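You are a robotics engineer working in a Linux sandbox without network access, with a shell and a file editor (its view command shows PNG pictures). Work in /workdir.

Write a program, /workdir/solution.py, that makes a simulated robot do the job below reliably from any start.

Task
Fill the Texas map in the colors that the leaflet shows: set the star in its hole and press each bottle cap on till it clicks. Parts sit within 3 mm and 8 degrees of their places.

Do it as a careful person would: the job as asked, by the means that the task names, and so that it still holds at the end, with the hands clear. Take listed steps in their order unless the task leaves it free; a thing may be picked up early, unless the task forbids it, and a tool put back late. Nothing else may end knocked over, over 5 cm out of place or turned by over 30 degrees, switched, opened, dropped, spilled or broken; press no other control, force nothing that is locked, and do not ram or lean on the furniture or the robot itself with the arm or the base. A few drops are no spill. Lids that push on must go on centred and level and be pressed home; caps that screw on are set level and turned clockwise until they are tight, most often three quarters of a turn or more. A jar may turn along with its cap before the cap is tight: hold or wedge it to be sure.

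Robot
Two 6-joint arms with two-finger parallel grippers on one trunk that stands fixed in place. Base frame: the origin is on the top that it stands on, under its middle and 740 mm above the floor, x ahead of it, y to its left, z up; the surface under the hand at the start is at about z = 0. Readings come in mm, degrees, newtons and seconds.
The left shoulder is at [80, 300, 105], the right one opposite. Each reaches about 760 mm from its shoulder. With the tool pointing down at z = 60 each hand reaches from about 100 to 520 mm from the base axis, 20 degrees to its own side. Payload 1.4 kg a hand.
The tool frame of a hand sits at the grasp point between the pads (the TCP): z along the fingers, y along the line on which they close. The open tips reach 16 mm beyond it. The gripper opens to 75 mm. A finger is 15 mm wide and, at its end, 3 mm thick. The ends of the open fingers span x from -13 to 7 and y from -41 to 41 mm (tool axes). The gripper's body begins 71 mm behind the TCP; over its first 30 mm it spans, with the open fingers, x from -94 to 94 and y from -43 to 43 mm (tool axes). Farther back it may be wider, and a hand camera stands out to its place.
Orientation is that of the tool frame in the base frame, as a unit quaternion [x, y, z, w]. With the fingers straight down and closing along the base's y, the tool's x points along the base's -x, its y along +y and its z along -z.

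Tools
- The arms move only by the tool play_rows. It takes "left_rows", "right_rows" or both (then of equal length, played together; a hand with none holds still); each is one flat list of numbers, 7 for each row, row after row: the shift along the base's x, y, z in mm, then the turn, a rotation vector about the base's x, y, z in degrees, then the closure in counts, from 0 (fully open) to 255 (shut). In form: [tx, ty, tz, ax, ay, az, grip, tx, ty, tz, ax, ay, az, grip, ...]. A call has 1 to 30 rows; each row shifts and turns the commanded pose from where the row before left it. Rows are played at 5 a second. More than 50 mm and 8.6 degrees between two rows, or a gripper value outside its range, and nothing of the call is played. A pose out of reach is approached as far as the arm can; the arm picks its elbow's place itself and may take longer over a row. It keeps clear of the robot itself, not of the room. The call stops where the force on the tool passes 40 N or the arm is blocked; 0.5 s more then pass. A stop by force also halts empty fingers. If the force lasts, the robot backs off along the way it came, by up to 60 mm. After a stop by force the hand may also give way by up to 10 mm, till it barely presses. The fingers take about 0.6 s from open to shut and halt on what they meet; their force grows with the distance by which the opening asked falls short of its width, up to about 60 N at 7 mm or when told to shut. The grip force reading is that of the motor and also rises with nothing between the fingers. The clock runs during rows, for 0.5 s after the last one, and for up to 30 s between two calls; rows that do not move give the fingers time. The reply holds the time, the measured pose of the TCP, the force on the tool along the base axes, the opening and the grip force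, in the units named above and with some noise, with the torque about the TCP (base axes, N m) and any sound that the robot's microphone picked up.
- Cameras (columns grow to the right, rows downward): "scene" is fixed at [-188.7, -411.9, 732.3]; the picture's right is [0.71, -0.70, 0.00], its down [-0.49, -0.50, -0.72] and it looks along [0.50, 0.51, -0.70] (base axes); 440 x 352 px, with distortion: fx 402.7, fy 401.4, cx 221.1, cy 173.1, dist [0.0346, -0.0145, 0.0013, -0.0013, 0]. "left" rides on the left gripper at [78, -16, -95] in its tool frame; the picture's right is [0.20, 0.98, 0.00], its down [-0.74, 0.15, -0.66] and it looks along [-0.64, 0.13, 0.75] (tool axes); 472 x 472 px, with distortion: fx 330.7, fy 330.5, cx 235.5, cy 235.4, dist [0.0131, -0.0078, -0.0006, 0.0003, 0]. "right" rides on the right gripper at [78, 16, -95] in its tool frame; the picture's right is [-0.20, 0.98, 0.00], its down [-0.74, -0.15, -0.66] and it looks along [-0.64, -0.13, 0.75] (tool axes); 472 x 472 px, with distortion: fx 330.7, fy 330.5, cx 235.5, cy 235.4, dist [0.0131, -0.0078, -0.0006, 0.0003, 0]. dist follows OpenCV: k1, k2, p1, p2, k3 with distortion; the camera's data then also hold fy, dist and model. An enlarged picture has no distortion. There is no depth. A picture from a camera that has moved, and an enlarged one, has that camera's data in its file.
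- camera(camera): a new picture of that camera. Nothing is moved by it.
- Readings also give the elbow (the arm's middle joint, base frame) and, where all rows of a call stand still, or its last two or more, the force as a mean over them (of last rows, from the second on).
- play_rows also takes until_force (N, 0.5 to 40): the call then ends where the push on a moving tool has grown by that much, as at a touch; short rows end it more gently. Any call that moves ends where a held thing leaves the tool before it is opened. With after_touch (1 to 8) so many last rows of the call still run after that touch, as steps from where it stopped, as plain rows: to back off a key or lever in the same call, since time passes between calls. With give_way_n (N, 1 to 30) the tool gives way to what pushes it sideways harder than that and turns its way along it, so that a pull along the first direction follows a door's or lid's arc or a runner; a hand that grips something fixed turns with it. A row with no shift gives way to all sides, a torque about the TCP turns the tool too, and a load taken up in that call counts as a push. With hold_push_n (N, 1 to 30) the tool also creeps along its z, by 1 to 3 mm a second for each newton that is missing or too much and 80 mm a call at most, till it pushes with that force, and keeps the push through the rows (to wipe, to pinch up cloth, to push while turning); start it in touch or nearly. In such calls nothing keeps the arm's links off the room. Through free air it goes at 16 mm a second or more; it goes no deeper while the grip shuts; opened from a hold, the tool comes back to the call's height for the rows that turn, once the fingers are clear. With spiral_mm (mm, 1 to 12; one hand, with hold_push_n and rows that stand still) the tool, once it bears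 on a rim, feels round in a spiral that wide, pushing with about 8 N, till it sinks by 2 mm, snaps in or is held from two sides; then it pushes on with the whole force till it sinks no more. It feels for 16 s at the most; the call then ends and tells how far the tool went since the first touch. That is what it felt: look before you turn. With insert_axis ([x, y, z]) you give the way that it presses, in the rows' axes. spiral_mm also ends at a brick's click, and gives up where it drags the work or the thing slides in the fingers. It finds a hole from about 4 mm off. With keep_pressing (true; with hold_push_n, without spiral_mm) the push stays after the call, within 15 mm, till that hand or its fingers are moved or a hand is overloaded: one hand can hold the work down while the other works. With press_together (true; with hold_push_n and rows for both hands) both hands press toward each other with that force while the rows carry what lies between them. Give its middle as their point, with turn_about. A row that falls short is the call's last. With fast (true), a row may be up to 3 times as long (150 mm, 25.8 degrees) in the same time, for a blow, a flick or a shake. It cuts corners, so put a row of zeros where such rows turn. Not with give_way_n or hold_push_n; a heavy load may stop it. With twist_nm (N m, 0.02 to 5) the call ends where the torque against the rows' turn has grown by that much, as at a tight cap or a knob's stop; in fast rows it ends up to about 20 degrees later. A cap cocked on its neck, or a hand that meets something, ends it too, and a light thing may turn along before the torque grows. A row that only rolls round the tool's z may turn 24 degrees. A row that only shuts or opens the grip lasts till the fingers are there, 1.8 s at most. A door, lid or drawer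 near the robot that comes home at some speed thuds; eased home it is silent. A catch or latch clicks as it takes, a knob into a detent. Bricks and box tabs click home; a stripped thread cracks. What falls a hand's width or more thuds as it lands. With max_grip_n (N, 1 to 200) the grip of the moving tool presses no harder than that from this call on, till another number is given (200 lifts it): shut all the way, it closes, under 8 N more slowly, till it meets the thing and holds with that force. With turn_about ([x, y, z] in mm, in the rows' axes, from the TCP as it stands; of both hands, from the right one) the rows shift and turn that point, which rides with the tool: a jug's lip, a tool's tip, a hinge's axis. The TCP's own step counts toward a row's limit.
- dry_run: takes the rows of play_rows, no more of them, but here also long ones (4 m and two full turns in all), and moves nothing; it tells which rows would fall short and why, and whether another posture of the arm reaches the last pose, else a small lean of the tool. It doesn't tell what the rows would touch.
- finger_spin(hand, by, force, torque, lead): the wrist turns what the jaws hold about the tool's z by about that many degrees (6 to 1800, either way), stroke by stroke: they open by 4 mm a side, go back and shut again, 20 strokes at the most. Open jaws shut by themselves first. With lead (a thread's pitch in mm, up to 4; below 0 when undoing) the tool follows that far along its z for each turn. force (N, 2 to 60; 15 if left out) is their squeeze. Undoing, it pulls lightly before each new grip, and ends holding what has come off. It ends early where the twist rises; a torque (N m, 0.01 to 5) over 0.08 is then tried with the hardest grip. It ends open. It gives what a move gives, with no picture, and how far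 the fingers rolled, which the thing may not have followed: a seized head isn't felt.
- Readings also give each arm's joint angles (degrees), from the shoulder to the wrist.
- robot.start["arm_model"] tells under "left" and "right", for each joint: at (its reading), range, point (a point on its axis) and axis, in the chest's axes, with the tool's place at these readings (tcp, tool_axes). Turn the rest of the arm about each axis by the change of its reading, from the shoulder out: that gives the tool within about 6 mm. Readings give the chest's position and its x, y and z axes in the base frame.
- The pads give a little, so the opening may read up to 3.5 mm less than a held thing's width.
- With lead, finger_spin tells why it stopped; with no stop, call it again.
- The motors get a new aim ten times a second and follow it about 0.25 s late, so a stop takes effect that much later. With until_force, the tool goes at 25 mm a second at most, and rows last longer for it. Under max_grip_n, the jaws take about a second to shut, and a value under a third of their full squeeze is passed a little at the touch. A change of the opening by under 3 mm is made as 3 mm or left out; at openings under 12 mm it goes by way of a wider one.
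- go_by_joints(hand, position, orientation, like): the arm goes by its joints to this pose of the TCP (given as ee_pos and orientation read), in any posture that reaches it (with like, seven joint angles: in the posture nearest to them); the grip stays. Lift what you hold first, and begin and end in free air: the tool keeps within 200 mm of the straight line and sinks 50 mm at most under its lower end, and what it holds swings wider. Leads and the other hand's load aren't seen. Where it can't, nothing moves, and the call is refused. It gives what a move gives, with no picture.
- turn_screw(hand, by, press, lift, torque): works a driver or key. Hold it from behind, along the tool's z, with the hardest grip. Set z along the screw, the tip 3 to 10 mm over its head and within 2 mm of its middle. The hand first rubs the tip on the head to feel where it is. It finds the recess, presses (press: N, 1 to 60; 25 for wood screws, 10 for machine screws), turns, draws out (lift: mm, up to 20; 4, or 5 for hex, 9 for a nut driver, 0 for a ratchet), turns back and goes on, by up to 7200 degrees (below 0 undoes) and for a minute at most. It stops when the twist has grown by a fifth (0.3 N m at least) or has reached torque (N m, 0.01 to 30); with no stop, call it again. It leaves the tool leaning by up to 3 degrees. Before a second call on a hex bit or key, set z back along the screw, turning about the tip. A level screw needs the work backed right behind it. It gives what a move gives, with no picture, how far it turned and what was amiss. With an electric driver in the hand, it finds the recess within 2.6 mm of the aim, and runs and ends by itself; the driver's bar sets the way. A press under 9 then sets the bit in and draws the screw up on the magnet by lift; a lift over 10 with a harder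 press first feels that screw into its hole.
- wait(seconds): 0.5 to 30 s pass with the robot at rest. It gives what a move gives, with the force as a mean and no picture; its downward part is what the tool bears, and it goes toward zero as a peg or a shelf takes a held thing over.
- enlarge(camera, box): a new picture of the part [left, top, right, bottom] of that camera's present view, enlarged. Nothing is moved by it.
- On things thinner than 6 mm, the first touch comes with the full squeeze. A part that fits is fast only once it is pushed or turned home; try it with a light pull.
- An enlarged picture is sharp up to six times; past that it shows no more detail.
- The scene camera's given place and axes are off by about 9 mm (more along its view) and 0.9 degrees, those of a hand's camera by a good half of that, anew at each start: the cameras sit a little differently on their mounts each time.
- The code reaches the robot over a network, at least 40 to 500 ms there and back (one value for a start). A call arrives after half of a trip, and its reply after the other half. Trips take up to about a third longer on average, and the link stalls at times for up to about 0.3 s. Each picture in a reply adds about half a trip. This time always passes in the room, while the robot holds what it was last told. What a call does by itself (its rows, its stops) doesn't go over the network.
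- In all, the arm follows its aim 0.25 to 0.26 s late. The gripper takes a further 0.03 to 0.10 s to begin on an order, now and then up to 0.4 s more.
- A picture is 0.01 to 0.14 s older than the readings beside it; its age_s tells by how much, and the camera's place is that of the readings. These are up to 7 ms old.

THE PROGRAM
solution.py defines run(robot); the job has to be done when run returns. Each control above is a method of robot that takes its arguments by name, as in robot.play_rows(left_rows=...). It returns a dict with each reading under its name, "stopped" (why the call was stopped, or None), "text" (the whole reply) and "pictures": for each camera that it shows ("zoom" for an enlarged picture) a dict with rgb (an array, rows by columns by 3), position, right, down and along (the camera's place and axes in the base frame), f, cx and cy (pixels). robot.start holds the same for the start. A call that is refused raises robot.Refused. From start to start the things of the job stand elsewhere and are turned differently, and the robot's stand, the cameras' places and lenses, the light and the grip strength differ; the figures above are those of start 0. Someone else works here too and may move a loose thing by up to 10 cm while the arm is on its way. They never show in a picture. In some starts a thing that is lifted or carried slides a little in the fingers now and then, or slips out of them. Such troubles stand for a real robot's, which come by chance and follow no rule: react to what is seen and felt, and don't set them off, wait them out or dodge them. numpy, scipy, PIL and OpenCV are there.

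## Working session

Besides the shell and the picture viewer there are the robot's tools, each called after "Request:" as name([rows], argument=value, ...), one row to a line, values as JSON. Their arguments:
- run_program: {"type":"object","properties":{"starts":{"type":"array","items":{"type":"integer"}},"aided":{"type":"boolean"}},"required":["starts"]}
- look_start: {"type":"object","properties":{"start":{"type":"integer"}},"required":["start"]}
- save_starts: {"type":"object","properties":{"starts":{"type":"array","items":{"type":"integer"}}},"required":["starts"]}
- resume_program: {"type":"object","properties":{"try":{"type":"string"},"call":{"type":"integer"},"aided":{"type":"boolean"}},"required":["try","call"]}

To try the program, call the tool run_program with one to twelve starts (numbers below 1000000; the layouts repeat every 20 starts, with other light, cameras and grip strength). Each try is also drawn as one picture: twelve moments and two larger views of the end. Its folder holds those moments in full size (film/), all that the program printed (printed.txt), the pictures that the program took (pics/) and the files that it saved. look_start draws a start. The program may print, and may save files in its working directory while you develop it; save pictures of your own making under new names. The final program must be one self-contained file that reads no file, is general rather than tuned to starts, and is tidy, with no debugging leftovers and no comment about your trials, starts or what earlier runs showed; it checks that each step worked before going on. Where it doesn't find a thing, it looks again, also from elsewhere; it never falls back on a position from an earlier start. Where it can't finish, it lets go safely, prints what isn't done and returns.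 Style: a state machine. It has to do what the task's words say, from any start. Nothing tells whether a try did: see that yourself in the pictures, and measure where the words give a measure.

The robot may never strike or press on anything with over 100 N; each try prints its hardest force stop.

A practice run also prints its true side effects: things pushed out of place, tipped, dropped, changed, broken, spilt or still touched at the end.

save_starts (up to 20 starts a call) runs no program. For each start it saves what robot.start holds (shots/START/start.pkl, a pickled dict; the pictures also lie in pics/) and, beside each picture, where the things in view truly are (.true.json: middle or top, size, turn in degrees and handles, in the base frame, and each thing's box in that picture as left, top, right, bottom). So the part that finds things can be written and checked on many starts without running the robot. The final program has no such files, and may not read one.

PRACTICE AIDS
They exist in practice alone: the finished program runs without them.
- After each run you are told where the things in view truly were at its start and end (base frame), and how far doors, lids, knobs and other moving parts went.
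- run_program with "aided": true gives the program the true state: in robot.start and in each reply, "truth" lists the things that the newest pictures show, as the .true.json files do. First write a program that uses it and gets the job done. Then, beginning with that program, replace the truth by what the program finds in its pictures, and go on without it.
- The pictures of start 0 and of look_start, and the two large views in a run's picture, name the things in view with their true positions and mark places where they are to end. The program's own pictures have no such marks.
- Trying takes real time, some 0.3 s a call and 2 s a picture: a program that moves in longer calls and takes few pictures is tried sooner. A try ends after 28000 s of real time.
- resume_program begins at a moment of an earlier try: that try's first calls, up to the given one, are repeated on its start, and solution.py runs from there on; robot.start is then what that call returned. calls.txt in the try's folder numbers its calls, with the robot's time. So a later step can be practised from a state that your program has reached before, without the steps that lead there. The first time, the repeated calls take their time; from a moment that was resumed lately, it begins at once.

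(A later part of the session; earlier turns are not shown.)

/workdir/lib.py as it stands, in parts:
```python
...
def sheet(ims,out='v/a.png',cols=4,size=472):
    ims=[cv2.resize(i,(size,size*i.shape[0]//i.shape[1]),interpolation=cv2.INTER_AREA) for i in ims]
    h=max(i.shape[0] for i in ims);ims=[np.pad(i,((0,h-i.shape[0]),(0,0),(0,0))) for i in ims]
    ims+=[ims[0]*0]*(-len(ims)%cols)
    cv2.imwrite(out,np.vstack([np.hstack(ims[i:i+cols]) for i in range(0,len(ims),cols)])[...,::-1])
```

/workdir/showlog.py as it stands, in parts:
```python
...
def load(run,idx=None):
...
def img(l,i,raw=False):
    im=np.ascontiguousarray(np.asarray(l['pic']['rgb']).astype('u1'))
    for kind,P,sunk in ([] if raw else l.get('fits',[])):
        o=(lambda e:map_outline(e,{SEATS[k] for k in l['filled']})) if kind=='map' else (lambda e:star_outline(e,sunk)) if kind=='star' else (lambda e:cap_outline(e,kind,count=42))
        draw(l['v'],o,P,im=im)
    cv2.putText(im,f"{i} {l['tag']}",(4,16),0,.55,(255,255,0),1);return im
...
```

Request:
run_program(starts=[20,26,32,35], aided=true)

```text
start 20: the program ran to its end; ended at 1076 s after 700 calls; force stops 1, the hardest at 43 N; side effects: none; picture: runs/025_start20/film.png
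truly, at the start (base frame, mm): texas map board middle [359.0, 4.0, 17.0], turned -87.0 degrees; lone star middle [419.0, -307.0, 16.0], turned -42.0 degrees; red crown cap middle [270.0, 335.0, 20.0], turned -90.0 degrees; blue crown cap middle [270.0, 283.0, 20.0], turned -90.0 degrees; white crown cap middle [270.0, 231.0, 20.0], turned -90.0 degrees; blue crown cap middle [322.0, 335.0, 20.0], turned -90.0 degrees; white crown cap middle [322.0, 283.0, 20.0], turned -90.0 degrees; blue crown cap middle [322.0, 231.0, 20.0], turned -90.0 degrees; red crown cap middle [374.0, 283.0, 20.0], turned -90.0 degrees; white crown cap middle [270.0, -201.0, 20.0], turned -90.0 degrees; blue crown cap middle [270.0, -253.0, 20.0], turned -90.0 degrees; red crown cap middle [270.0, -305.0, 20.0], turned -90.0 degrees; blue crown cap middle [322.0, -253.0, 20.0], turned -90.0 degrees; white crown cap middle [322.0, -305.0, 20.0], turned -90.0 degrees; green crown cap middle [374.0, 335.0, 20.0], turned -90.0 degrees; left peg board middle [322.0, 283.0, 10.0], turned -90.0 degrees
truly, at the end (base frame, mm): texas map board middle [360.0, 4.0, 17.0], turned -87.0 degrees; lone star middle [353.0, -18.0, 29.0], turned -15.0 degrees; red crown cap middle [246.0, -49.0, 34.0], turned 110.0 degrees; blue crown cap middle [474.0, 45.0, 34.0], turned -57.0 degrees; white crown cap middle [414.0, -8.0, 34.0], turned -105.0 degrees; blue crown cap middle [348.0, 102.0, 34.0], turned -145.0 degrees; white crown cap middle [411.0, -56.0, 34.0], turned -129.0 degrees; blue crown cap middle [426.0, 43.0, 34.0], turned -119.0 degrees; red crown cap middle [291.0, -34.0, 34.0], turned -143.0 degrees; white crown cap middle [366.0, -117.0, 34.0], turned -86.0 degrees; blue crown cap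 middle [335.0, 53.0, 34.0], turned -61.0 degrees; red crown cap middle [328.0, -76.0, 34.0], turned -77.0 degrees; blue crown cap middle [380.0, 44.0, 34.0], turned -105.0 degrees; white crown cap middle [414.0, -103.0, 34.0], turned -58.0 degrees; left peg board middle [322.0, 283.0, 10.0], turned -90.0 degrees; right peg board middle [318.0, -251.0, 10.0], turned -90.0 degrees
set: star 1 of 13
setback in carry: emulated: the held thing left the tool
setback in approach: the cap is not where it was
setback in carry: emulated: the held thing left the tool
set: blue 2 of 13
set: blue 3 of 13
setback in carry: emulated: the held thing left the tool
set: blue 4 of 13
set: blue 5 of 13
setback in approach: the cap is not where it was
setback in close_in: stopped in row 11 (right hand): the force on the tool passed its limit at 43 N (the readings are from after the stop); the commanded pose is now the measured one
setback in close_in: the cap is not where it was
set: blue 6 of 13
set: white 7 of 13
set: white 8 of 13
set: white 9 of 13
set: white 10 of 13
set: red 11 of 13
setback in carry: emulated: the held thing left the tool
set: red 12 of 13
setback in carry: emulated: the held thing left the tool
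set: red 13 of 13
done: the star and all caps are set

start 26: the program ran to its end; ended at 889 s after 780 calls; force stops 0; side effects: none; picture: runs/025_start26/film.png
truly, at the start (base frame, mm): texas map board middle [305.0, -13.0, 17.0], turned 91.0 degrees; lone star middle [340.0, -354.0, 22.0], turned -138.0 degrees; red crown cap middle [220.0, 285.0, 20.0], turned -90.0 degrees; blue crown cap middle [220.0, 233.0, 20.0], turned -90.0 degrees; white crown cap middle [220.0, 181.0, 20.0], turned -90.0 degrees; blue crown cap middle [272.0, 285.0, 20.0], turned -90.0 degrees; white crown cap middle [272.0, 233.0, 20.0], turned -90.0 degrees; blue crown cap middle [272.0, 181.0, 20.0], turned -90.0 degrees; red crown cap middle [324.0, 233.0, 20.0], turned -90.0 degrees; white crown cap middle [220.0, -251.0, 20.0], turned -90.0 degrees; blue crown cap middle [220.0, -303.0, 20.0], turned -90.0 degrees; red crown cap middle [220.0, -355.0, 20.0], turned -90.0 degrees; blue crown cap middle [272.0, -303.0, 20.0], turned -90.0 degrees; white crown cap middle [272.0, -355.0, 20.0], turned -90.0 degrees; green crown cap middle [324.0, 285.0, 20.0], turned -90.0 degrees; green crown cap middle [272.0, -251.0, 20.0], turned -90.0 degrees
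truly, at the end (base frame, mm): texas map board middle [305.0, -13.0, 17.0], turned 91.0 degrees; lone star middle [314.0, 12.0, 29.0], turned -53.0 degrees; red crown cap middle [340.0, 66.0, 34.0], turned -144.0 degrees; blue crown cap middle [189.0, -50.0, 34.0], turned -155.0 degrees; white crown cap middle [303.0, 108.0, 34.0], turned -98.0 degrees; blue crown cap middle [283.0, -53.0, 34.0], turned -143.0 degrees; white crown cap middle [293.0, 186.0, 19.0], turned -98.0 degrees; blue crown cap middle [237.0, -50.0, 34.0], turned -122.0 degrees; red crown cap middle [420.0, 36.0, 34.0], turned -114.0 degrees; white crown cap middle [192.0, -286.0, 15.0], turned 27.0 degrees; blue crown cap middle [328.0, -63.0, 34.0], turned -60.0 degrees; red crown cap middle [374.0, 22.0, 34.0], turned 28.0 degrees; blue crown cap middle [313.0, -111.0, 34.0], turned -112.0 degrees; white crown cap middle [255.0, 48.0, 34.0], turned -7.0 degrees; green crown cap middle [324.0, 285.0, 20.0], turned -90.0 degrees; right peg board middle [263.0, -313.0, 10.0], turned -86.0 degrees
setback in carry: emulated: the held thing left the tool
set: star 1 of 13
setback in carry: emulated: the held thing left the tool
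setback in close_in: the cap is not where it was
setback in close_in: the cap has moved
setback in close_in: the cap is not where it was
setback in close_in: the cap is not where it was
setback in close_in: the cap is not where it was
setback in close_in: the cap is not where it was
set: blue 2 of 13
setback in carry: emulated: the held thing left the tool
setback in close_in: the cap is not where it was
set: blue 3 of 13
set: blue 4 of 13
set: blue 5 of 13
set: blue 6 of 13
set: white 7 of 13
setback in carry: emulated: the held thing left the tool
setback in grasp: the fingers missed the cap
setback in approach: there is no grip for the cap
setback in approach: there is no grip for the cap
setback in approach: there is no grip for the cap
setback in approach: there is no grip for the cap
setback in approach: there is no grip for the cap
setback in approach: there is no grip for the cap
setback in carry: emulated: the held thing left the tool
set: white 8 of 13
setback in approach: there is no grip for the cap
setback in approach: there is no grip for the cap
setback in approach: there is no grip for the cap
setback in approach: there is no grip for the cap
setback in approach: there is no grip for the cap
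setback in approach: there is no grip for the cap
setback in approach: there is no grip for the cap
setback in approach: there is no grip for the cap
set: red 9 of 13
setback in align: no cap is seen in the fingers
set: red 10 of 13
set: red 11 of 13
not done: not set: ['white', 'white'] and not heard to click: []

start 32: the program ran to its end; ended at 859 s after 657 calls; force stops 0; side effects: none; picture: runs/025_start32/film.png
truly, at the start (base frame, mm): texas map board middle [362.0, 23.0, 17.0], turned -92.0 degrees; lone star middle [388.0, -288.0, 22.0], turned 123.0 degrees; red crown cap middle [270.0, 335.0, 20.0], turned -90.0 degrees; blue crown cap middle [270.0, 283.0, 20.0], turned -90.0 degrees; white crown cap middle [270.0, 231.0, 20.0], turned -90.0 degrees; blue crown cap middle [322.0, 335.0, 20.0], turned -90.0 degrees; white crown cap middle [322.0, 283.0, 20.0], turned -90.0 degrees; blue crown cap middle [322.0, 231.0, 20.0], turned -90.0 degrees; red crown cap middle [374.0, 283.0, 20.0], turned -90.0 degrees; white crown cap middle [270.0, -201.0, 20.0], turned -90.0 degrees; blue crown cap middle [270.0, -253.0, 20.0], turned -90.0 degrees; red crown cap middle [270.0, -305.0, 20.0], turned -90.0 degrees; blue crown cap middle [322.0, -253.0, 20.0], turned -90.0 degrees; white crown cap middle [322.0, -305.0, 20.0], turned -90.0 degrees; green crown cap middle [374.0, 335.0, 20.0], turned -90.0 degrees; left peg board middle [322.0, 283.0, 10.0], turned -90.0 degrees
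truly, at the end (base frame, mm): texas map board middle [360.0, 22.0, 17.0], turned -92.0 degrees; lone star middle [352.0, -3.0, 29.0], turned -164.0 degrees; red crown cap middle [243.0, -22.0, 34.0], turned -158.0 degrees; blue crown cap middle [477.0, 54.0, 34.0], turned -120.0 degrees; white crown cap middle [407.0, -41.0, 34.0], turned -109.0 degrees; blue crown cap middle [356.0, 120.0, 34.0], turned -91.0 degrees; white crown cap middle [413.0, 6.0, 34.0], turned -133.0 degrees; blue crown cap middle [383.0, 61.0, 34.0], turned -133.0 degrees; red crown cap middle [289.0, -10.0, 34.0], turned -146.0 degrees; white crown cap middle [406.0, -89.0, 34.0], turned -87.0 degrees; blue crown cap middle [429.0, 56.0, 34.0], turned 176.0 degrees; red crown cap middle [322.0, -55.0, 34.0], turned -51.0 degrees; blue crown cap middle [373.0, -10.0, 36.0], turned -79.0 degrees; white crown cap middle [357.0, -99.0, 34.0], turned -61.0 degrees; green crown cap middle [374.0, 335.0, 20.0], turned -90.0 degrees; right peg board middle [322.0, -253.0, 10.0], turned -90.0 degrees
setback in carry: emulated: the held thing left the tool
set: star 1 of 13
setback in carry: emulated: the held thing left the tool
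setback in hand_over: the other hand does not see the cap
setback in hand_over: the other hand does not see the cap
setback in carry: emulated: the held thing left the tool
set: blue 2 of 13
set: blue 3 of 13
set: blue 4 of 13
setback in carry: emulated: the held thing left the tool
set: blue 5 of 13
setback in carry: emulated: the held thing left the tool
not found: 1 blue
setback in approach: the cap is not where it was
set: white 6 of 13
set: white 7 of 13
set: white 8 of 13
set: white 9 of 13
set: red 10 of 13
set: red 11 of 13
set: red 12 of 13
not done: not set: ['blue'] and not heard to click: []

start 35: the program ran to its end; ended at 1103 s after 766 calls; force stops 0; side effects: none; picture: runs/025_start35/film.png
truly, at the start (base frame, mm): texas map board middle [359.0, 22.0, 17.0], turned -95.0 degrees; lone star middle [387.0, -303.0, 22.0], turned -177.0 degrees; red crown cap middle [266.0, 341.0, 20.0], turned -89.0 degrees; blue crown cap middle [267.0, 289.0, 20.0], turned -89.0 degrees; white crown cap middle [269.0, 237.0, 20.0], turned -89.0 degrees; blue crown cap middle [318.0, 342.0, 20.0], turned -89.0 degrees; white crown cap middle [319.0, 290.0, 20.0], turned -89.0 degrees; blue crown cap middle [321.0, 238.0, 20.0], turned -89.0 degrees; red crown cap middle [371.0, 292.0, 20.0], turned -89.0 degrees; white crown cap middle [270.0, -201.0, 20.0], turned -90.0 degrees; blue crown cap middle [270.0, -253.0, 20.0], turned -90.0 degrees; red crown cap middle [270.0, -305.0, 20.0], turned -90.0 degrees; blue crown cap middle [322.0, -253.0, 20.0], turned -90.0 degrees; white crown cap middle [322.0, -305.0, 20.0], turned -90.0 degrees; green crown cap middle [370.0, 344.0, 20.0], turned -89.0 degrees; left peg board middle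 [319.0, 290.0, 10.0], turned -89.0 degrees
truly, at the end (base frame, mm): texas map board middle [359.0, 22.0, 17.0], turned -95.0 degrees; lone star middle [351.0, 0.0, 29.0], turned -95.0 degrees; red crown cap middle [239.0, -14.0, 34.0], turned -158.0 degrees; blue crown cap middle [430.0, 52.0, 34.0], turned -124.0 degrees; white crown cap middle [402.0, -44.0, 34.0], turned -123.0 degrees; blue crown cap middle [362.0, 121.0, 34.0], turned 24.0 degrees; white crown cap middle [171.0, 83.0, 3.0], turned -152.0 degrees; blue crown cap middle [402.0, -14.0, 34.0], turned -67.0 degrees; red crown cap middle [286.0, -6.0, 34.0], turned -149.0 degrees; white crown cap middle [398.0, -91.0, 34.0], turned -77.0 degrees; blue crown cap middle [342.0, 74.0, 34.0], turned -51.0 degrees; red crown cap middle [316.0, -53.0, 34.0], turned -53.0 degrees; blue crown cap middle [385.0, 59.0, 34.0], turned -51.0 degrees; white crown cap middle [348.0, -98.0, 34.0], turned -52.0 degrees; green crown cap middle [370.0, 344.0, 20.0], turned -89.0 degrees; right peg board middle [322.0, -253.0, 10.0], turned -90.0 degrees
set: star 1 of 13
setback in carry: emulated: the held thing left the tool
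set: blue 2 of 13
set: blue 3 of 13
setback in carry: emulated: the held thing left the tool
setback in hand_over: the other hand does not see the cap
setback in hand_over: the other hand does not see the cap
setback in hand_over: the other hand does not see the cap
setback in close_in: the cap has moved
setback in align: no cap is seen in the fingers
set: blue 4 of 13
setback in hand_over: the other hand does not see the cap
set: blue 5 of 13
set: white 6 of 13
setback in carry: emulated: the held thing left the tool
setback in align: something is in the way of the cap
setback in align: something is in the way of the cap
setback in align: something is in the way of the cap
setback in align: something is in the way of the cap
set: white 7 of 13
set: white 8 of 13
setback in carry: emulated: the held thing left the tool
set: red 9 of 13
setback in carry: emulated: the held thing left the tool
set: red 10 of 13
set: red 11 of 13
not done: not set: ['blue', 'white'] and not heard to click: []
```

```bash
cd /workdir; for s in 20 26 32 35; do echo "== $s"; awk '/^hand_over/{p=1} p{print} /^(carry|recover|align)/{p=0}' runs/025_start$s/trace.txt | cut -c1-150; done
```

```text
== 20
== 26
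== 32
hand_over #106 t=140 cpu=10 r 3 [ 212.2 -249.3    5.4] lean 5 roll -18 load -0.1 w 28.8
       truth blue crown cap [ 220. -247.   51.] tilt 179
       truth blue crown cap [288.   1. 250.] tilt 91
   [36] zoom blue 7 0.95 90 [281.4  -3.6 251.5] tilt 90.6 hand [ 1.  -5.  44.6] -4.9 w 46.1
   [37] zoom blue 7 0.91 88 [281.1  -4.1 252.6] tilt 91.5 hand [-2.9  1.5 18.9] -3.8 w 46.1
   [38] zoom blue 7 0.91 90 [280.7  -4.2 252.7] tilt 91.0 hand [-0.7  1.   2.3] -5.8 w 46.1
   [39] zoom blue 7 NONE [280.4  -1.2 252.7]
>> setback in hand_over: the other hand does not see the cap
recover #119 t=165 cpu=11 r 3 [282.9  -1.1 252. ] lean 0 roll -53 load -0.3 w 28.8
hand_over #122 t=170 cpu=11 r 3 [314.3 -10.6 115.1] lean 20 roll -1 load -2.2 w 28.8
       truth blue crown cap [287.   4. 249.] tilt 91
   [41] zoom blue 7 0.94 89 [281.1   0.4 251.2] tilt 90.8 hand [ 0.3 -1.9 45. ] -4.7 w 46.1
   [42] zoom blue 7 0.94 91 [280.6  -0.6 252. ] tilt 91.6 hand [-0.7  1.3 19.3] -4.1 w 46.1
   [43] zoom blue 7 0.94 93 [280.2  -0.9 252. ] tilt 91.3 hand [-0.6  0.9  4.4] -5.1 w 46.1
   [44] zoom blue 7 0.94 94 [280.   -0.9 252.2] tilt 91.4 hand [-0.8 -1.  -0.7] -5.0 w 46.1
carry #135 t=194 cpu=12 l 3 [282.1  -1.4 251.9] lean 84 roll -31 load -0.2 w 29.1
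hand_over #135 t=194 cpu=12 l 3 [282.1  -1.4 251.9] lean 84 roll -31 load -0.2 w 29.1
     #137 right hand out of reach, approached as far as the arm can: row 10 (row 10: joint 4 at its end (1 is at the shoulder); short by 5.0 mm and 1.
       RESIDUAL #137 [-96.4 244.3  71.8 -39.9 -14.3 -27.8] [ 38.8  11.5  85.2  87.6 142.3 100.5]
   [45] zoom blue 7 NONE [280.1   3.3 249.5]
     #139 right hand out of reach, approached as far as the arm can: row 1 (row 1: joint 4 at its end (1 is at the shoulder); short by 9.0 mm and 0.0 
       RESIDUAL #139 [-22.1  31.4  29.5   0.    0.   -0. ] [ 39.   11.8  84.6  88.2 142.3 101. ]
>> setback in hand_over: the other hand does not see the cap
recover #140 t=208 cpu=12 l 3 [280.6  -0.4 251.5] lean -0 roll -126 load 1.7 w 29.1
== 35
hand_over #194 t=269 cpu=17 l 1 [458.8 209.3   4.4] lean 5 roll 1 load 0.3 w 29.0
       truth blue crown cap [460. 204.  54.] tilt 180
       truth blue crown cap [279.  -4. 246.] tilt 96
   [74] zoom blue 7 0.88 84 [287.4   5.5 247.9] tilt 98.2 hand [-6.8 -6.  49.1] -4.0 w 45.6
   [75] zoom blue 7 NONE [287.4   2.5 247.5]
>> setback in hand_over: the other hand does not see the cap
recover #203 t=290 cpu=18 l 1 [281.1  -0.2 252.3] lean 90 roll -36 load 1.4 w 29.0
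hand_over #206 t=295 cpu=18 l 1 [332.7  44.3 115.8] lean 10 roll 1 load -2.9 w 29.0
       truth blue crown cap [277.  -3. 244.] tilt 96
   [77] zoom blue 7 NONE [280.   -0.1 248.8]
     #211 right hand out of reach, approached as far as the arm can: row 1 (row 1: the arm can't take that pose from this posture; short by 6.0 mm and
       RESIDUAL #211 [   6.7 -277.3 -133.2  -89.7   13.7  -17.1] [  0.1 -13.  148.6 -45.3   5.8  94.3]
>> setback in hand_over: the other hand does not see the cap
recover #211 t=307 cpu=18 l 1 [280.1   1.6 250. ] lean 90 roll -36 load -2.3 w 29.0
hand_over #230 t=340 cpu=21 l 1 [169.   80.8   7.3] lean 5 roll 27 load -0.7 w 28.9
       truth blue crown cap [277.  -6. 245.] tilt 95
   [83] zoom blue 7 0.86 81 [286.4   3.4 246.9] tilt 97.6 hand [-6.7 -4.4 48.7] -2.7 w 45.6
   [84] zoom blue 7 0.90 87 [285.    4.4 246.8] tilt 97.8 hand [ 1.5  1.2 18.2] -4.5 w 45.6
   [85] zoom blue 7 0.88 87 [284.7   4.8 246.6] tilt 96.3 hand [ 0.1 -0.6  4.4] -6.1 w 45.6
   [86] zoom blue 7 0.89 87 [284.    4.7 246.5] tilt 96.6 hand [ 1.9 -0.4 -0.3] -5.1 w 45.6
   [87] zoom blue 7 0.92 90 [283.9   4.5 246.6] tilt 96.4 hand [ 1.   0.4 -0.5] -5.2 w 45.6
carry #246 t=367 cpu=22 r 1 [284.8   5.3 246.4] lean -1 roll -61 load 0.9 w 29.0
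hand_over #246 t=367 cpu=22 r 1 [284.8   5.3 246.4] lean -1 roll -61 load 0.9 w 29.0
     #247 right hand out of reach, approached as far as the arm can: row 10 (row 10: joint 4 at its end (1 is at the shoulder); short by 2.0 mm and 4.
     #248 right hand out of reach, approached as far as the arm can: row 1 (row 1: joint 4 at its end (1 is at the shoulder); short by 1.0 mm and 4.0 
       RESIDUAL #248 [  -0.9   -6.3    3.5   38.2 -160.2   50.2] [26.3 24.8 67.2 87.3 23.   5.4]
     #249 left hand out of reach, approached as far as the arm can: row 5 (row 5: joint 4 at its end (1 is at the shoulder); short by 18.0 mm and 4.0 
       RESIDUAL #249 [ -28.7 -405.3  134.3   20.1   53.9  -68.9] [-15.8  17.4  79.5  87.5  88.2  -0.2]
   [88] zoom blue 7 NONE [281.9   3.1 248.5]
     #251 left hand out of reach, approached as far as the arm can: row 1 (row 1: joint 4 at its end (1 is at the shoulder); short by 10.0 mm and 0.0 
       RESIDUAL #251 [ 5.2  2.  49.7  0.   0.   0. ] [-15.8  17.4  79.5  87.5  88.2  -0.2]
>> setback in hand_over: the other hand does not see the cap
recover #252 t=377 cpu=22 r 1 [280.9   6.3 246.5] lean -0 roll -27 load -0.1 w 29.0
hand_over #364 t=523 cpu=29 l 5 [237.3  52.    8.1] lean 5 roll -5 load 1.3 w 28.9
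       truth blue crown cap [238.  51.  49.] tilt 180
   [130] zoom blue 7 0.88 84 [286.8   2.4 246.1] tilt 98.0 hand [-7.3 -6.6 43.2] -2.3 w 46.0
   [131] zoom blue 7 0.93 90 [285.8   3.7 246. ] tilt 96.7 hand [ 1.9  1.8 21.2] -6.2 w 46.0
   [132] zoom blue 7 0.94 92 [285.4   4.3 245.8] tilt 96.1 hand [0.1 0.  3.9] -5.4 w 46.0
   [133] zoom blue 7 0.94 92 [285.2   4.2 246.1] tilt 95.9 hand [0.4 0.2 0.7] -4.9 w 46.0
carry #379 t=552 cpu=30 r 5 [285.6   3.5 245.8] lean -1 roll -60 load 1.1 w 29.1
hand_over #379 t=552 cpu=30 r 5 [285.6   3.5 245.8] lean -1 roll -60 load 1.1 w 29.1
     #380 right hand out of reach, approached as far as the arm can: row 10 (row 10: joint 4 at its end (1 is at the shoulder); short by 3.0 mm and 5.
     #381 right hand out of reach, approached as far as the arm can: row 11 (row 11: joint 4 at its end (1 is at the shoulder); short by 1.0 mm and 4.
       RESIDUAL #381 [  10.9  -12.5   23.9   45.9 -143.    24.8] [ 29.8  24.5  68.2  87.1  23.7 -17.9]
     #382 left hand out of reach, approached as far as the arm can: row 5 (row 5: joint 4 at its end (1 is at the shoulder); short by 13.0 mm and 2.0 
       RESIDUAL #382 [ -42.2 -383.8  116.1   24.1   45.6  -48.8] [-11.1  17.3  80.3  87.6  93.1   8.3]
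   [134] zoom blue 7 NONE [269.8  10.6 227.1]
     #384 left hand out of reach, approached as far as the arm can: row 1 (row 1: joint 4 at its end (1 is at the shoulder); short by 10.0 mm and 0.0 
       RESIDUAL #384 [ 6.6 -2.1 49.5  0.1 -0.2 -0. ] [-11.1  17.6  80.   87.8  93.    8.3]
>> setback in hand_over: the other hand does not see the cap
recover #385 t=564 cpu=30 r 5 [269.1  12.5 226.1] lean 20 roll -3 load 0.0 w 29.1
```

```bash
cd /workdir && python3 - <<'E'
from showlog import *
A=load('025_start32',[36,38,39,44]);Bq=load('025_start35',[74,75,77,86])
sheet([img(A[i],i) for i in[36,38,39,44]]+[img(Bq[i],i) for i in[74,75,77,86]],cols=4,size=400)
E
```

```text
(no output)
```

View /workdir/v/a.png

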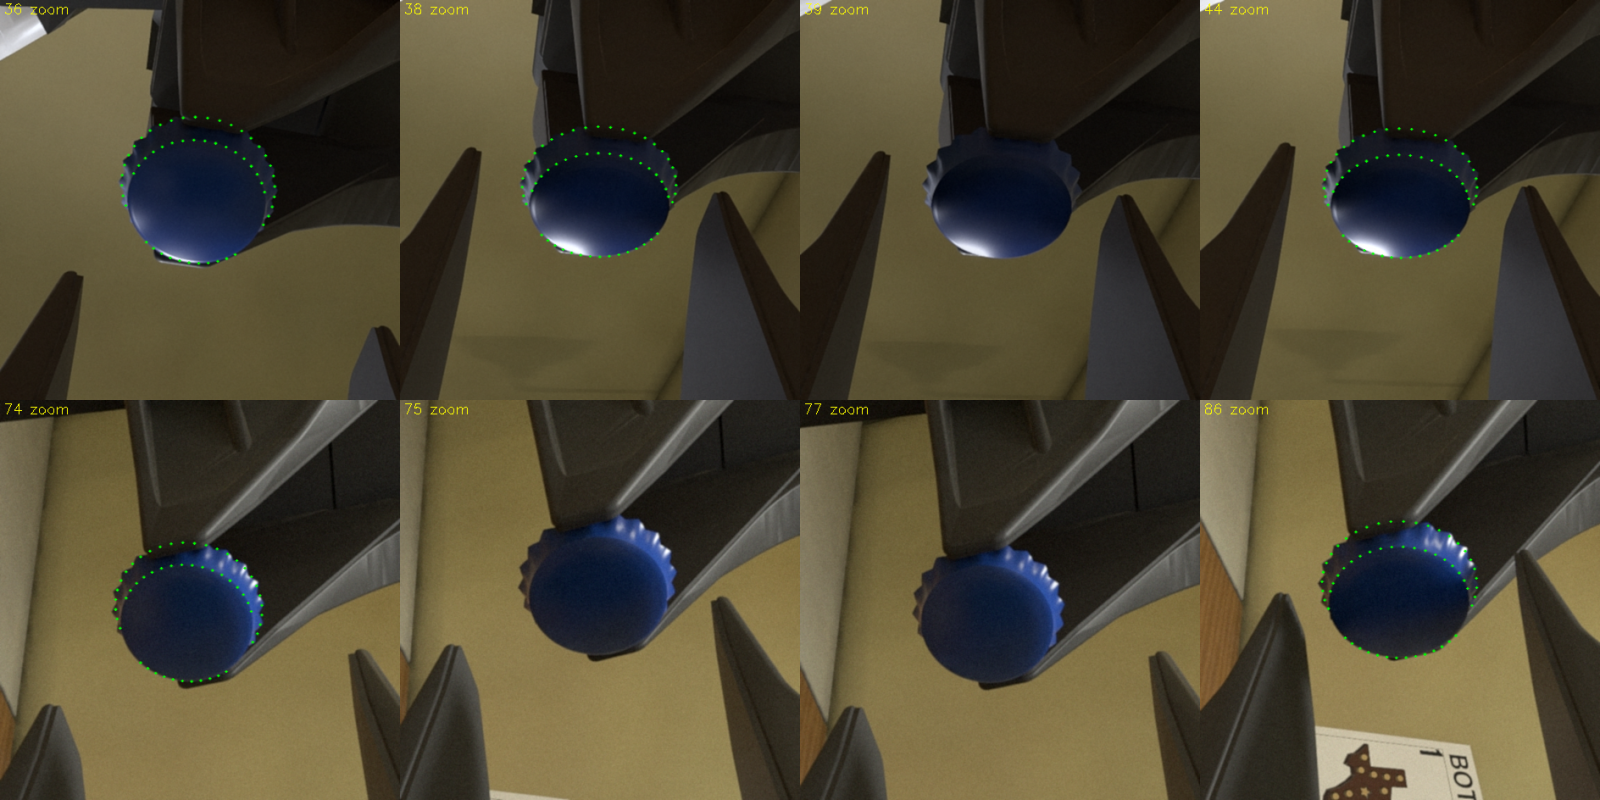

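```bash
cd /workdir && grep -n "" runs/025_start26/trace.txt | sed -n '/DROP/,$p' | sed -n '40,150p' | grep -v "choose\|take_stock\|misfit\| map 0" | cut -c1-150
```

```text
83:   [31] zoom star 1 0.94 74 [311.5   8.6  25.2] tilt 0.2 hand [ 0.5 -3.4 11.8] -4.8 w 36.2
86:   [33] zoom star 1 0.87 68 [310.2   7.   25.8] tilt 0.7 hand [ 0.9 -3.3 11.4] -5.2 w 36.2
89:   [35] zoom star 1 0.95 54 [311.3   8.   21.7] tilt 0.4 hand [ 0.5 -3.3 11.8] -4.7 w 36.2
91:set_star #93 t=111 cpu=6 r 0 [310.1  10.9  33.6] lean 4 roll -37 load 0.9 w 36.2
93:   [37] zoom star 1 0.96 55 [311.4   8.   21.6] tilt 0.3 hand [ 0.4 -3.3 11.9] -4.7 w 36.2
96:   [39] zoom star 1 0.98 54 [311.2   7.5  19.2] tilt 0.4 hand [ 0.4 -3.3 11.9] -4.6 w 36.2
98:       truth lone star [314.  12.  29.] tilt 0
99:check #100 t=116 cpu=7 r 0 [310.4   9.1  54.4] lean 4 roll -37 load -1.5 w 47.4
101:   [41] zoom star 1 0.96 79 [311.    7.8  18.9] tilt 0.4 hand [ 2.4 -1.9 35.4] -4.6 w 47.4
102:>> set: star 1 of 13
104:approach #102 t=116 cpu=7 r 4 [310.4   9.1  54.4] lean 4 roll -37 load -1.5 w 47.4
105:   [42] zoom blue 1 1.00 96 [ 211.  -308.1   17.3] tilt 1.2 hand [ 1.3 -2.1 36.6] -4.6 w 47.4
106:close_in #105 t=121 cpu=7 r 4 [ 210.9 -305.5   53.9] lean 4 roll -22 load 1.6 w 47.4
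107:   [43] zoom blue 1 1.00 97 [ 211.6 -308.2   16.8] tilt 1.2 hand [-0.   1.2  6.3] -5.2 w 47.4
108:   [44] zoom blue 1 0.99 98 [ 211.7 -308.1   16.6] tilt 1.3 hand [ 0.9  0.1 -0.2] -5.7 w 47.4
109:grasp #111 t=127 cpu=7 r 4 [ 212.5 -308.5   16.5] lean 5 roll -21 load 0.9 w 47.4
110:carry #112 t=129 cpu=7 r 4 [ 212.6 -308.5   16.5] lean 5 roll -21 load 0.9 w 29.4
111:       truth blue crown cap [ 218. -303.   57.] tilt 1
112:       truth blue crown cap [336. -90.  29.] tilt 0
113:  DROP row 11 of 12 [327.  -63.5  55.3]
114:>> setback in carry: emulated: the held thing left the tool
115:recover #115 t=136 cpu=7 r 4 [326.5 -63.8  55. ] lean 5 roll 1 load 0.0 w 0.0
117:   [45] wide blue 10 0.98 89 [331.3 -95.   27.3] tilt 1.7 hand [  9.2 -21.8  56.9] -1.1 w 73.6
119:approach #120 t=141 cpu=7 r 4 [323.7 -72.8  84.2] lean 0 roll 1 load -2.0 w 73.6
120:   [46] zoom blue 1 0.95 91 [332.  -94.5  26. ] tilt 0.4 hand [ 2.3 -0.6 37.3] -5.0 w 45.8
121:close_in #123 t=145 cpu=7 r 4 [331.9 -95.3  63.3] lean 5 roll 23 load -2.3 w 45.8
122:   [47] zoom blue 1 NONE [332.  -94.5  29. ]
123:   [47] zoom blue 11 NONE [332.  -94.5  29. ]
124:>> setback in close_in: the cap is not where it was
125:recover #125 t=147 cpu=7 r 4 [330.9 -94.5  30.5] lean 5 roll 23 load 2.1 w 45.8
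127:   [48] wide blue 10 0.98 91 [332.  -94.8  24.8] tilt 0.9 hand [-8.6  0.7 60.1] -0.2 w 73.6
128:   [49] wide blue 10 1.00 93 [ 260.9 -309.1   15.2] tilt 2.2 hand [-1.2 67.3 71.2] -1.3 w 73.6
129:   [49] wide white 10 1.00 74 [ 260.  -360.2   17.9] tilt 2.1 hand [-41.6  36.   68.8] -1.9 w 73.6
130:   [49] wide red 10 1.00 94 [ 208.6 -360.5   17.8] tilt 2.7 hand [-11.1  -5.3  68.8] -2.8 w 73.6
131:   [50] wide blue 10 1.00 99 [ 264.3 -308.4   16.3] tilt 1.5 hand [-75.6 -41.3  66.7] -1.3 w 73.6
132:   [50] wide white 10 1.00 93 [ 211.9 -255.2   18.1] tilt 1.5 hand [-10.   -5.5  65.3] -1.4 w 73.6
133:   [50] wide red 10 0.99 80 [ 212.  -360.9   16.6] tilt 0.6 hand [ -40.7 -106.6   65.7] -0.4 w 73.6
134:   [51] wide blue 10 0.98 90 [269.5 179.8  16.6] tilt 3.0 hand [ 2.2  4.7 74.2] -3.3 w 74.9
135:   [51] wide blue 10 0.97 78 [270.7 282.9  17.8] tilt 3.6 hand [53.1 94.3 72.4] -1.9 w 74.9
136:   [51] wide white 10 1.00 58 [219.7 177.6   5.8] tilt 5.1 hand [ 44.1 -22.3  85. ] -3.4 w 74.9
137:   [51] wide white 10 1.00 92 [270.1 231.3  17.4] tilt 1.9 hand [27.7 49.4 73.1] -1.8 w 74.9
138:   [51] wide red 10 1.00 98 [322.7 231.   15.6] tilt 1.2 hand [-18.   75.7  75.1] -1.3 w 74.9
139:   [52] wide star 30 NONE [311.9 232.2  20. ]
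140:   [52] wide blue 10 1.00 95 [216.9 231.1  16.7] tilt 6.3 hand [-2.1  6.4 73.9] -4.8 w 74.9
141:   [52] wide blue 10 1.00 75 [270.  178.9  12.4] tilt 1.6 hand [-43.9 -55.2  78. ] -1.4 w 74.9
142:   [52] wide blue 10 1.00 99 [270.1 282.9  14.9] tilt 1.7 hand [-64.4  46.7  75.6] -1.6 w 74.9
143:   [52] wide white 10 0.97 87 [216.8 179.7  15.2] tilt 2.1 hand [  8.1 -44.   75.3] -1.6 w 74.9
144:   [52] wide white 10 1.00 98 [269.  230.7  15.5] tilt 1.2 hand [-53.1  -4.2  75. ] -1.0 w 74.9
145:   [52] wide red 10 0.99 96 [218.  283.   16.1] tilt 3.5 hand [-13.3  57.   74.5] -3.1 w 74.9
146:   [52] wide red 10 1.00 99 [323.4 230.7  12.2] tilt 1.0 hand [-106.4  -14.9   78.2] -0.9 w 74.9
148:approach #141 t=173 cpu=10 r 4 [ 261.1 -440.2   99.7] lean 8 roll 0 load -0.8 w 73.6
149:   [53] zoom blue 1 1.00 96 [331.2 -94.1  26.1] tilt 0.3 hand [ 4.  -1.9 32.2] -6.0 w 45.4
150:close_in #144 t=179 cpu=10 r 4 [329.7 -93.5  58.6] lean 6 roll 58 load -1.7 w 45.4
151:   [54] zoom blue 1 1.00 99 [330.7 -93.8  24.6] tilt 0.8 hand [ 0.   1.2 10.3] -5.8 w 45.4
152:>> setback in close_in: the cap has moved
153:recover #146 t=181 cpu=10 r 4 [332.  -94.6  34.8] lean 5 roll 59 load 14.8 w 45.4
154:       RESIDUAL #147 [-0.   1.1  8.1  0.1 -0.1 -0. ] [ 41.7  18.6  95.8  60.3  85.7 -53.2]
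157:approach #147 t=183 cpu=10 r 4 [332.1 -95.7  46.9] lean 5 roll 59 load -1.7 w 45.4
158:   [55] zoom blue 1 0.94 91 [332.5 -94.7  25.6] tilt 0.5 hand [ 4.2 -3.2 34.5] -5.3 w 45.4
159:close_in #150 t=187 cpu=10 r 4 [331.  -91.7  60.3] lean 5 roll 11 load -0.3 w 45.4
160:   [56] zoom blue 1 NONE [332.5 -94.7  28.6]
161:   [56] zoom blue 11 NONE [332.5 -94.7  28.6]
162:>> setback in close_in: the cap is not where it was
163:recover #152 t=189 cpu=10 r 4 [333.5 -93.5  34.1] lean 5 roll 11 load 12.2 w 45.4
165:   [57] wide blue 10 0.96 89 [332.1 -95.7  25.1] tilt 1.0 hand [-7.8  3.4 60. ] -0.7 w 74.2
166:   [58] wide blue 10 1.00 94 [ 260.7 -308.8   14.8] tilt 2.5 hand [-3.3 70.  66. ] -1.2 w 74.2
167:   [58] wide white 10 0.98 61 [ 259.5 -359.6   18.1] tilt 2.4 hand [-43.3  38.6  62.8] -1.7 w 74.2
168:   [58] wide red 10 1.00 94 [ 208.3 -360.2   17.5] tilt 2.3 hand [-13.1  -2.7  63.6] -2.3 w 74.2
169:   [59] wide blue 10 1.00 99 [ 264.4 -308.    16. ] tilt 1.3 hand [-74.9 -39.6  69.7] -1.1 w 74.2
170:   [59] wide white 10 0.96 89 [ 211.9 -255.2   17.5] tilt 1.7 hand [-9.4 -4.1 68.6] -1.6 w 74.2
171:   [59] wide red 10 1.00 79 [ 212.2 -360.3   16.9] tilt 1.0 hand [ -40.  -104.6   68. ] -0.7 w 74.2
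172:   [60] wide blue 10 0.99 93 [217.8 231.8  18.5] tilt 5.2 hand [27.5 48.6 74.4] -2.7 w 74.9
173:   [60] wide blue 10 1.00 98 [270.2 179.5  15.6] tilt 1.4 hand [-46.   39.5  77.6] -1.5 w 74.9
174:   [60] wide blue 10 1.00 87 [271.8 283.6  16. ] tilt 1.2 hand [ 16.8 122.6  76.7] -1.1 w 74.9
175:   [60] wide white 10 0.99 92 [217.7 180.4  17.1] tilt 2.3 hand [-4.1  7.9 76. ] -2.3 w 74.9
176:   [60] wide white 10 1.00 98 [270.  231.3  17.3] tilt 1.1 hand [-14.   80.3  75.7] -1.2 w 74.9
177:   [60] wide red 10 0.99 84 [219.5 283.9  16.9] tilt 2.9 hand [58.3 90.7 75.8] -2.2 w 74.9
178:   [60] wide red 10 1.00 90 [324.4 230.8  14.3] tilt 0.8 hand [-57.1 113.4  78.7] -0.9 w 74.9
180:approach #167 t=213 cpu=12 r 4 [ 260.6 -441.7   98. ] lean 8 roll 0 load -1.6 w 74.2
181:   [61] zoom blue 1 0.95 91 [331.7 -94.2  26.1] tilt 0.5 hand [ 3.8  1.  33.6] -5.2 w 45.8
182:close_in #170 t=218 cpu=12 r 4 [333.6 -94.1  59.9] lean 5 roll 23 load 1.4 w 45.8
183:   [62] zoom blue 1 NONE [331.7 -94.2  29.1]
184:   [62] zoom blue 11 NONE [331.7 -94.2  29.1]
185:>> setback in close_in: the cap is not where it was
186:recover #172 t=220 cpu=12 r 4 [330.9 -92.9  30.6] lean 5 roll 23 load 1.8 w 45.8
188:   [63] wide blue 10 0.95 88 [332.1 -95.8  25.7] tilt 1.2 hand [-7.   2.2 59.7] -1.0 w 73.9
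189:   [64] wide blue 10 1.00 95 [ 261.  -309.2   14.8] tilt 2.4 hand [-3.4 68.8 68. ] -1.4 w 73.9
190:   [64] wide white 10 0.99 66 [ 259.7 -359.9   18.5] tilt 2.7 hand [-43.2  37.3  64.6] -2.0 w 73.9
191:   [64] wide red 10 1.00 94 [ 208.8 -360.8   17.1] tilt 1.7 hand [-13.5  -4.   66. ] -2.0 w 73.9
192:   [65] wide star 30 NONE [ 216.4 -355.1   20. ]
```

```bash
cd /workdir && f(){ grep -v "choose\|take_stock\|misfit\| map 0\|NONE \[.* 20\. \]" | cut -c1-150; }; echo ==20; grep -B14 -A10 "setback in close_in: stopped" runs/025_start20/trace.txt | f; echo ==26; grep -B14 -A12 "fingers missed" runs/025_start26/trace.txt | f;  grep -B5 "no grip" runs/025_start26/trace.txt | tail -6| f; grep -B6 "no cap is seen" runs/025_start26/trace.txt | f; grep "TRUTH MOVED" runs/025_start2[06]/trace.txt
```

```text
==20
   [114] zoom blue 1 NONE [ 301.7 -203.4   15.6]
   [114] zoom blue 11 0.87 91 [ 303.9 -201.9   17.3] tilt 153.4 hand [13.5 -0.5 35.6] -3.6 w 45.5
   [115] zoom blue 1 NONE [ 304.8 -201.    14.6]
   [115] zoom blue 11 0.83 87 [ 305.1 -203.    17.8] tilt 146.7 hand [18.7 -2.7 31.7] -3.0 w 45.5
close_in #311 t=493 cpu=21 r 4 [ 304.8 -202.3   54.6] lean 30 roll 15 load 1.4 w 45.5
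   [116] zoom blue 1 NONE [ 306.3 -202.1   15.2]
   [116] zoom blue 11 0.90 90 [ 300.4 -204.3   19.7] tilt 29.7 hand [ 5.2  1.  -4.5] -9.6 w 45.5
     #314 right hand out of reach, approached as far as the arm can: row 10 (row 10: joint 4 at its end (1 is at the shoulder); short by 1.0 mm and 6.
       truth white crown cap [ 266. -201.   20.] tilt 0
       truth blue crown cap [ 302. -202.   22.] tilt 30
       truth red crown cap [ 266. -304.   20.] tilt 0
       truth white crown cap [ 318. -304.   20.] tilt 0
       truth green crown cap [ 317. -199.   20.] tilt 0
       TRUTH MOVED right peg board [ 322. -253.   10.  -90.] [ 318. -252.   10.  -90.]
>> setback in close_in: stopped in row 11 (right hand): the force on the tool passed its limit at 43 N (the readings are from after the stop); the com
recover #314 t=500 cpu=22 r 4 [ 296.  -199.4   28.8] lean -20 roll 8 load 5.3 w 45.0
     #315 right hand out of reach, approached as far as the arm can: row 2 (row 2: joint 4 at its end (1 is at the shoulder); short by 9.0 mm and 0.0 
       RESIDUAL #315 [-2.7  0.4 24.4 -0.8  1.1 -1. ] [ 12.6  39.7  84.8  86.2  67.9 -30.9]
     #316 right hand out of reach, approached as far as the arm can: row 2 (row 2: joint 4 at its end (1 is at the shoulder); short by 11.0 mm and 0.0
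       RESIDUAL #316 [-0.6 -0.8 23.1 -0.   0.3 -0.2] [ 12.7  39.5  84.7  86.2  67.9 -30.8]
       RESIDUAL #317 [ 7.3  0.1 -7.1 -1.4 -0.6  0.1] [-29.6  -4.7 108.4  66.2  90.9  -3. ]
   [119] wide white 10 1.00 59 [ 313.2 -301.9   -2.5] tilt 8.7 hand [ 37.4 103.3  86.4] 0.0 w 74.4
==26
       RESIDUAL #513 [   0.4   -2.1    2.6    0.8 -163.2    0.9] [-16.  -39.2 150.9  55.3  83.8  20.2]
     #514 right hand out of reach, approached as far as the arm can: row 1 (row 1: the arm would meet the robot's body; short by 2.0 mm and 8.0 degree
       RESIDUAL #514 [   0.4   -2.1    2.6    0.8 -163.2    0.9] [-16.  -39.2 150.9  55.3  83.8  20.2]
   [181] zoom white 1 1.00 105 [ 173.8 -302.2   23.2] tilt 178.9 hand [-1.8 -1.5 -3.1] 8.2 w 45.4
     #516 right hand out of reach, approached as far as the arm can: row 1 (row 1: the arm would meet the robot's body; short by 1.0 mm and 8.0 degree
       RESIDUAL #516 [   0.5   -2.     2.6    0.8 -163.2    0.9] [-16.  -39.2 150.9  55.3  83.8  20.2]
     #517 right hand out of reach, approached as far as the arm can: row 1 (row 1: the arm would meet the robot's body; short by 2.0 mm and 8.0 degree
       RESIDUAL #517 [   0.5   -2.     2.6    0.8 -163.2    0.9] [-16.  -39.2 150.9  55.3  83.8  20.2]
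     #518 right hand out of reach, approached as far as the arm can: row 1 (row 1: the arm would meet the robot's body; short by 2.0 mm and 8.0 degree
       RESIDUAL #518 [   0.6   -2.     2.7    0.8 -163.2    0.9] [-16.  -39.2 150.9  55.3  83.8  20.2]
grasp #518 t=627 cpu=30 r 6 [ 173.8 -299.8   20.1] lean 8 roll -35 load 2.8 w 45.4
       truth white crown cap [ 192. -286.   17.] tilt 171
       TRUTH MOVED right peg board [ 262. -315.   10.  -85.] [ 263. -313.   10.  -86.]
       truth green crown cap [ 258. -262.   20.] tilt 0
>> setback in grasp: the fingers missed the cap
recover #519 t=630 cpu=30 r 6 [ 174.2 -300.3   20.2] lean 8 roll -34 load 1.6 w 2.6
   [182] wide white 10 0.98 91 [ 182.2 -290.    20.6] tilt 2.2 hand [-10.5  -4.9  65.6] -2.2 w 74.6
   [182] wide red 10 1.00 59 [ 206.  -372.9   19.4] tilt 0.5 hand [-68.8 -68.6  67.2] -0.4 w 74.6
approach #527 t=641 cpu=32 r 6 [ 175.1 -280.5   86.1] lean 0 roll -36 load 2.1 w 74.6
   [183] zoom white 1 0.86 73 [ 183.6 -291.1   18.2] tilt 5.9 hand [-2.1  4.6 52.2] 5.8 w 45.4
   [183] zoom white 11 1.00 105 [ 182.5 -290.2   22.6] tilt 178.6 hand [-0.8  4.9 47.8] -0.4 w 45.4
   [184] zoom white 1 1.00 105 [ 182.6 -290.4   22.6] tilt 178.7 hand [-1.2  5.2 42.8] -0.5 w 45.4
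   [185] zoom white 1 1.00 105 [ 182.6 -290.8   22.5] tilt 178.7 hand [-1.1  6.7 42.8] -0.4 w 45.4
>> setback in approach: there is no grip for the cap
approach #647 t=750 cpu=36 r 8 [ 179.  -295.9   64.9] lean -0 roll -33 load -0.1 w 45.4
   [236] zoom white 1 1.00 105 [ 181.8 -290.2   22.3] tilt 178.8 hand [ 0.5  6.1 43.6] -0.3 w 45.4
   [237] zoom white 1 1.00 105 [ 182.2 -289.9   22.2] tilt 178.7 hand [-1.3  5.6 42.9] -0.2 w 45.4
   [238] zoom white 1 1.00 105 [ 181.7 -290.3   22.4] tilt 178.7 hand [-0.2  5.1 43.6] -0.2 w 45.4
>> setback in approach: there is no grip for the cap
   [264] zoom red 1 0.85 61 [416.7  30.3  38.7] tilt 1.8 hand [ 1.8  0.5 -2.6] -11.2 w 29.8
   [264] zoom red 11 0.92 65 [416.5  30.5  38.9] tilt 1.7 hand [ 2.   0.5 -2.8] -11.3 w 29.8
   [266] zoom red 1 NONE [418.   29.4  38.9]
   [266] zoom red 11 NONE [418.   29.4  38.9]
>> setback in align: no cap is seen in the fingers
runs/025_start20/trace.txt:       TRUTH MOVED right peg board [ 322. -253.   10.  -90.] [ 318. -252.   10.  -90.]
runs/025_start26/trace.txt:       TRUTH MOVED right peg board [ 272. -303.   10.  -90.] [ 269. -306.   10.  -89.]
runs/025_start26/trace.txt:       TRUTH MOVED right peg board [ 269. -306.   10.  -89.] [ 268. -308.   10.  -88.]
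runs/025_start26/trace.txt:       TRUTH MOVED right peg board [ 268. -308.   10.  -88.] [ 266. -310.   10.  -87.]
runs/025_start26/trace.txt:       TRUTH MOVED right peg board [ 266. -310.   10.  -87.] [ 264. -312.   10.  -87.]
runs/025_start26/trace.txt:       TRUTH MOVED right peg board [ 264. -312.   10.  -87.] [ 262. -315.   10.  -85.]
runs/025_start26/trace.txt:       TRUTH MOVED right peg board [ 262. -315.   10.  -85.] [ 263. -313.   10.  -86.]
```

```bash
cd /workdir && f(){ grep -v "choose\|take_stock\|misfit\| map 0\|NONE \[.* 20\. \]" | cut -c1-150; }; echo ==32; grep -n "DROP" runs/025_start32/trace.txt | tail -1;  grep -A8 "DROP" runs/025_start32/trace.txt | tail -8 | cut -c1-150; echo ==35; grep -B12 -A3 "no cap is seen" runs/025_start35/trace.txt | f; grep -B7 -A3 "in the way of the cap" runs/025_start35/trace.txt | f | head -24; grep -B8 "in close_in: the cap has" runs/025_start35/trace.txt | f
```

```text
==32
323:  DROP row 11 of 14 [336.3  71.9  59.6]
>> setback in carry: emulated: the held thing left the tool
recover #336 t=448 cpu=20 r 4 [335.3  71.6  58.4] lean 10 roll -1 load 0.0 w 0.0
take_stock #338 t=450 cpu=20 r 4 [335.2  71.6  59.3] lean 10 roll -1 load -1.3 w 12.2
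   [119] wide white 10 1.00 66 [ 311.6 -311.1   15.7] tilt 1.4 hand [ -9.2 112.8  75.2] -1.4 w 74.2
   [120] wide white 10 0.96 89 [ 310.5 -310.3   14.7] tilt 2.1 hand [23.5 76.1 78.8] -1.6 w 74.2
   [121] wide white 10 0.94 82 [ 309.6 -309.9   14.8] tilt 1.8 hand [-36.9 114.7  78.4] -1.6 w 74.2
   [121] wide red 10 1.00 96 [ 258.5 -309.9   14.5] tilt 2.5 hand [ 7.3 89.2 78.5] -1.8 w 74.2
   [124] wide star 30 NONE [ 347.2 -138.    20. ]
==35
   [101] zoom blue 11 0.83 58 [475.3  53.9  39. ] tilt 2.5 hand [ 4.8  0.4 -5.6] -17.4 w 29.1
   [103] zoom blue 1 0.92 65 [475.6  51.9  38.3] tilt 3.1 hand [ 5.3 -0.  -6.5] -20.2 w 29.1
   [103] zoom blue 11 0.92 65 [475.3  52.1  38.5] tilt 2.9 hand [ 5.6 -0.1 -6.8] -20.1 w 29.1
   [105] zoom blue 1 0.96 69 [481.9  48.3  32.1] tilt 7.0 hand [ 2.1  0.3 -1.7] -26.8 w 29.1
   [107] zoom blue 1 NONE [474.2  50.6  38. ]
   [107] zoom blue 11 NONE [474.2  50.6  38. ]
>> setback in align: no cap is seen in the fingers
recover #301 t=436 cpu=27 l 1 [476.1  48.8  34.4] lean 26 roll -4 load 0.0 w 29.1
set_down #303 t=440 cpu=27 l 1 [475.4  49.3  53.3] lean 26 roll -4 load -1.9 w 29.1
     #304 left hand out of reach, approached as far as the arm can: row 4 (row 4: the arm would meet the other arm; short by 20.0 mm and 2.0 degrees)
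carry #478 t=700 cpu=36 l 6 [335.4 280.3  18.1] lean -8 roll -20 load 0.4 w 29.7
       truth white crown cap [336. 273.  56.] tilt 19
       truth white crown cap [411.   2.  59.] tilt 1
align #480 t=705 cpu=36 l 6 [415.    6.   57.1] lean 10 roll 5 load -1.6 w 29.7
   [168] zoom white 1 0.99 77 [413.2   7.4  56. ] tilt 0.8 hand [2.2 0.1 0.7] -10.3 w 29.7
>> setback in align: something is in the way of the cap
recover #484 t=709 cpu=36 l 6 [413.9   7.   40.1] lean 10 roll 6 load 11.6 w 29.7
       truth white crown cap [333.  44. 114.] tilt 1
carry #488 t=714 cpu=36 l 6 [335.9  46.1 114.7] lean 10 roll 1 load 0.2 w 29.7
align #489 t=716 cpu=36 l 6 [414.1   7.1  56.1] lean 11 roll 5 load -1.1 w 29.7
   [171] zoom white 1 0.99 77 [412.3   8.5  55.2] tilt 0.5 hand [2.3 0.1 0.6] -10.2 w 29.7
>> setback in align: something is in the way of the cap
recover #493 t=720 cpu=36 l 6 [413.9   7.9  40.2] lean 10 roll 5 load 9.2 w 29.7
set_down #495 t=723 cpu=36 l 6 [414.4   8.3  50.9] lean 10 roll 5 load -1.5 w 29.7
       truth blue crown cap [403. -14.  34.] tilt 20
--
grasp #513 t=752 cpu=39 l 6 [170.9  79.4   6.5] lean 10 roll 27 load 2.4 w 45.6
carry #514 t=755 cpu=39 l 6 [170.8  78.9   6.5] lean 10 roll 27 load 3.7 w 29.1
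       truth white crown cap [414.   3.  58.] tilt 0
align #516 t=760 cpu=39 l 6 [416.    6.4  57.4] lean 10 roll 5 load -1.6 w 29.1
   [177] zoom white 1 0.99 76 [414.6   7.4  55.9] tilt 0.4 hand [2.  0.1 1.2] -10.3 w 29.1
>> setback in align: something is in the way of the cap
recover #520 t=764 cpu=39 l 6 [412.8   7.3  40.8] lean 11 roll 6 load 11.4 w 29.1
set_down #522 t=767 cpu=39 l 6 [411.6   7.5  50.1] lean 10 roll 5 load -1.6 w 29.1
   [90] zoom blue 11 1.00 105 [236.5  53.   10.1] tilt 179.8 hand [-5.8 13.5 53.3] 7.0 w 45.4
     #264 left hand out of reach, approached as far as the arm can: row 1 (row 1: the arm would meet the other arm; short by 19.0 mm and 3.0 degrees)
       RESIDUAL #264 [17.2 -5.3 -7.6  2.5  0.1  0.8] [ 56.7   6.4 107.4  57.1  87.2  -3.2]
   [91] zoom blue 1 1.00 105 [236.4  53.1  10.1] tilt 179.7 hand [-5.8 13.5 53.3] 7.0 w 45.4
close_in #265 t=397 cpu=25 l 1 [219.5  57.9  62.6] lean 7 roll -4 load 1.4 w 45.4
     #266 left hand out of reach, approached as far as the arm can: row 1 (row 1: the arm would meet the other arm; short by 8.0 mm and 0.0 degrees)
       RESIDUAL #266 [ 16.3  -4.7 -50.8   2.5   0.2   0.8] [ 56.6   6.5 107.4  56.8  87.2  -3.2]
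   [92] zoom blue 1 1.00 105 [236.5  53.    9.9] tilt 179.7 hand [-5.1 13.  52.8] 7.2 w 45.4
>> setback in close_in: the cap has moved
```

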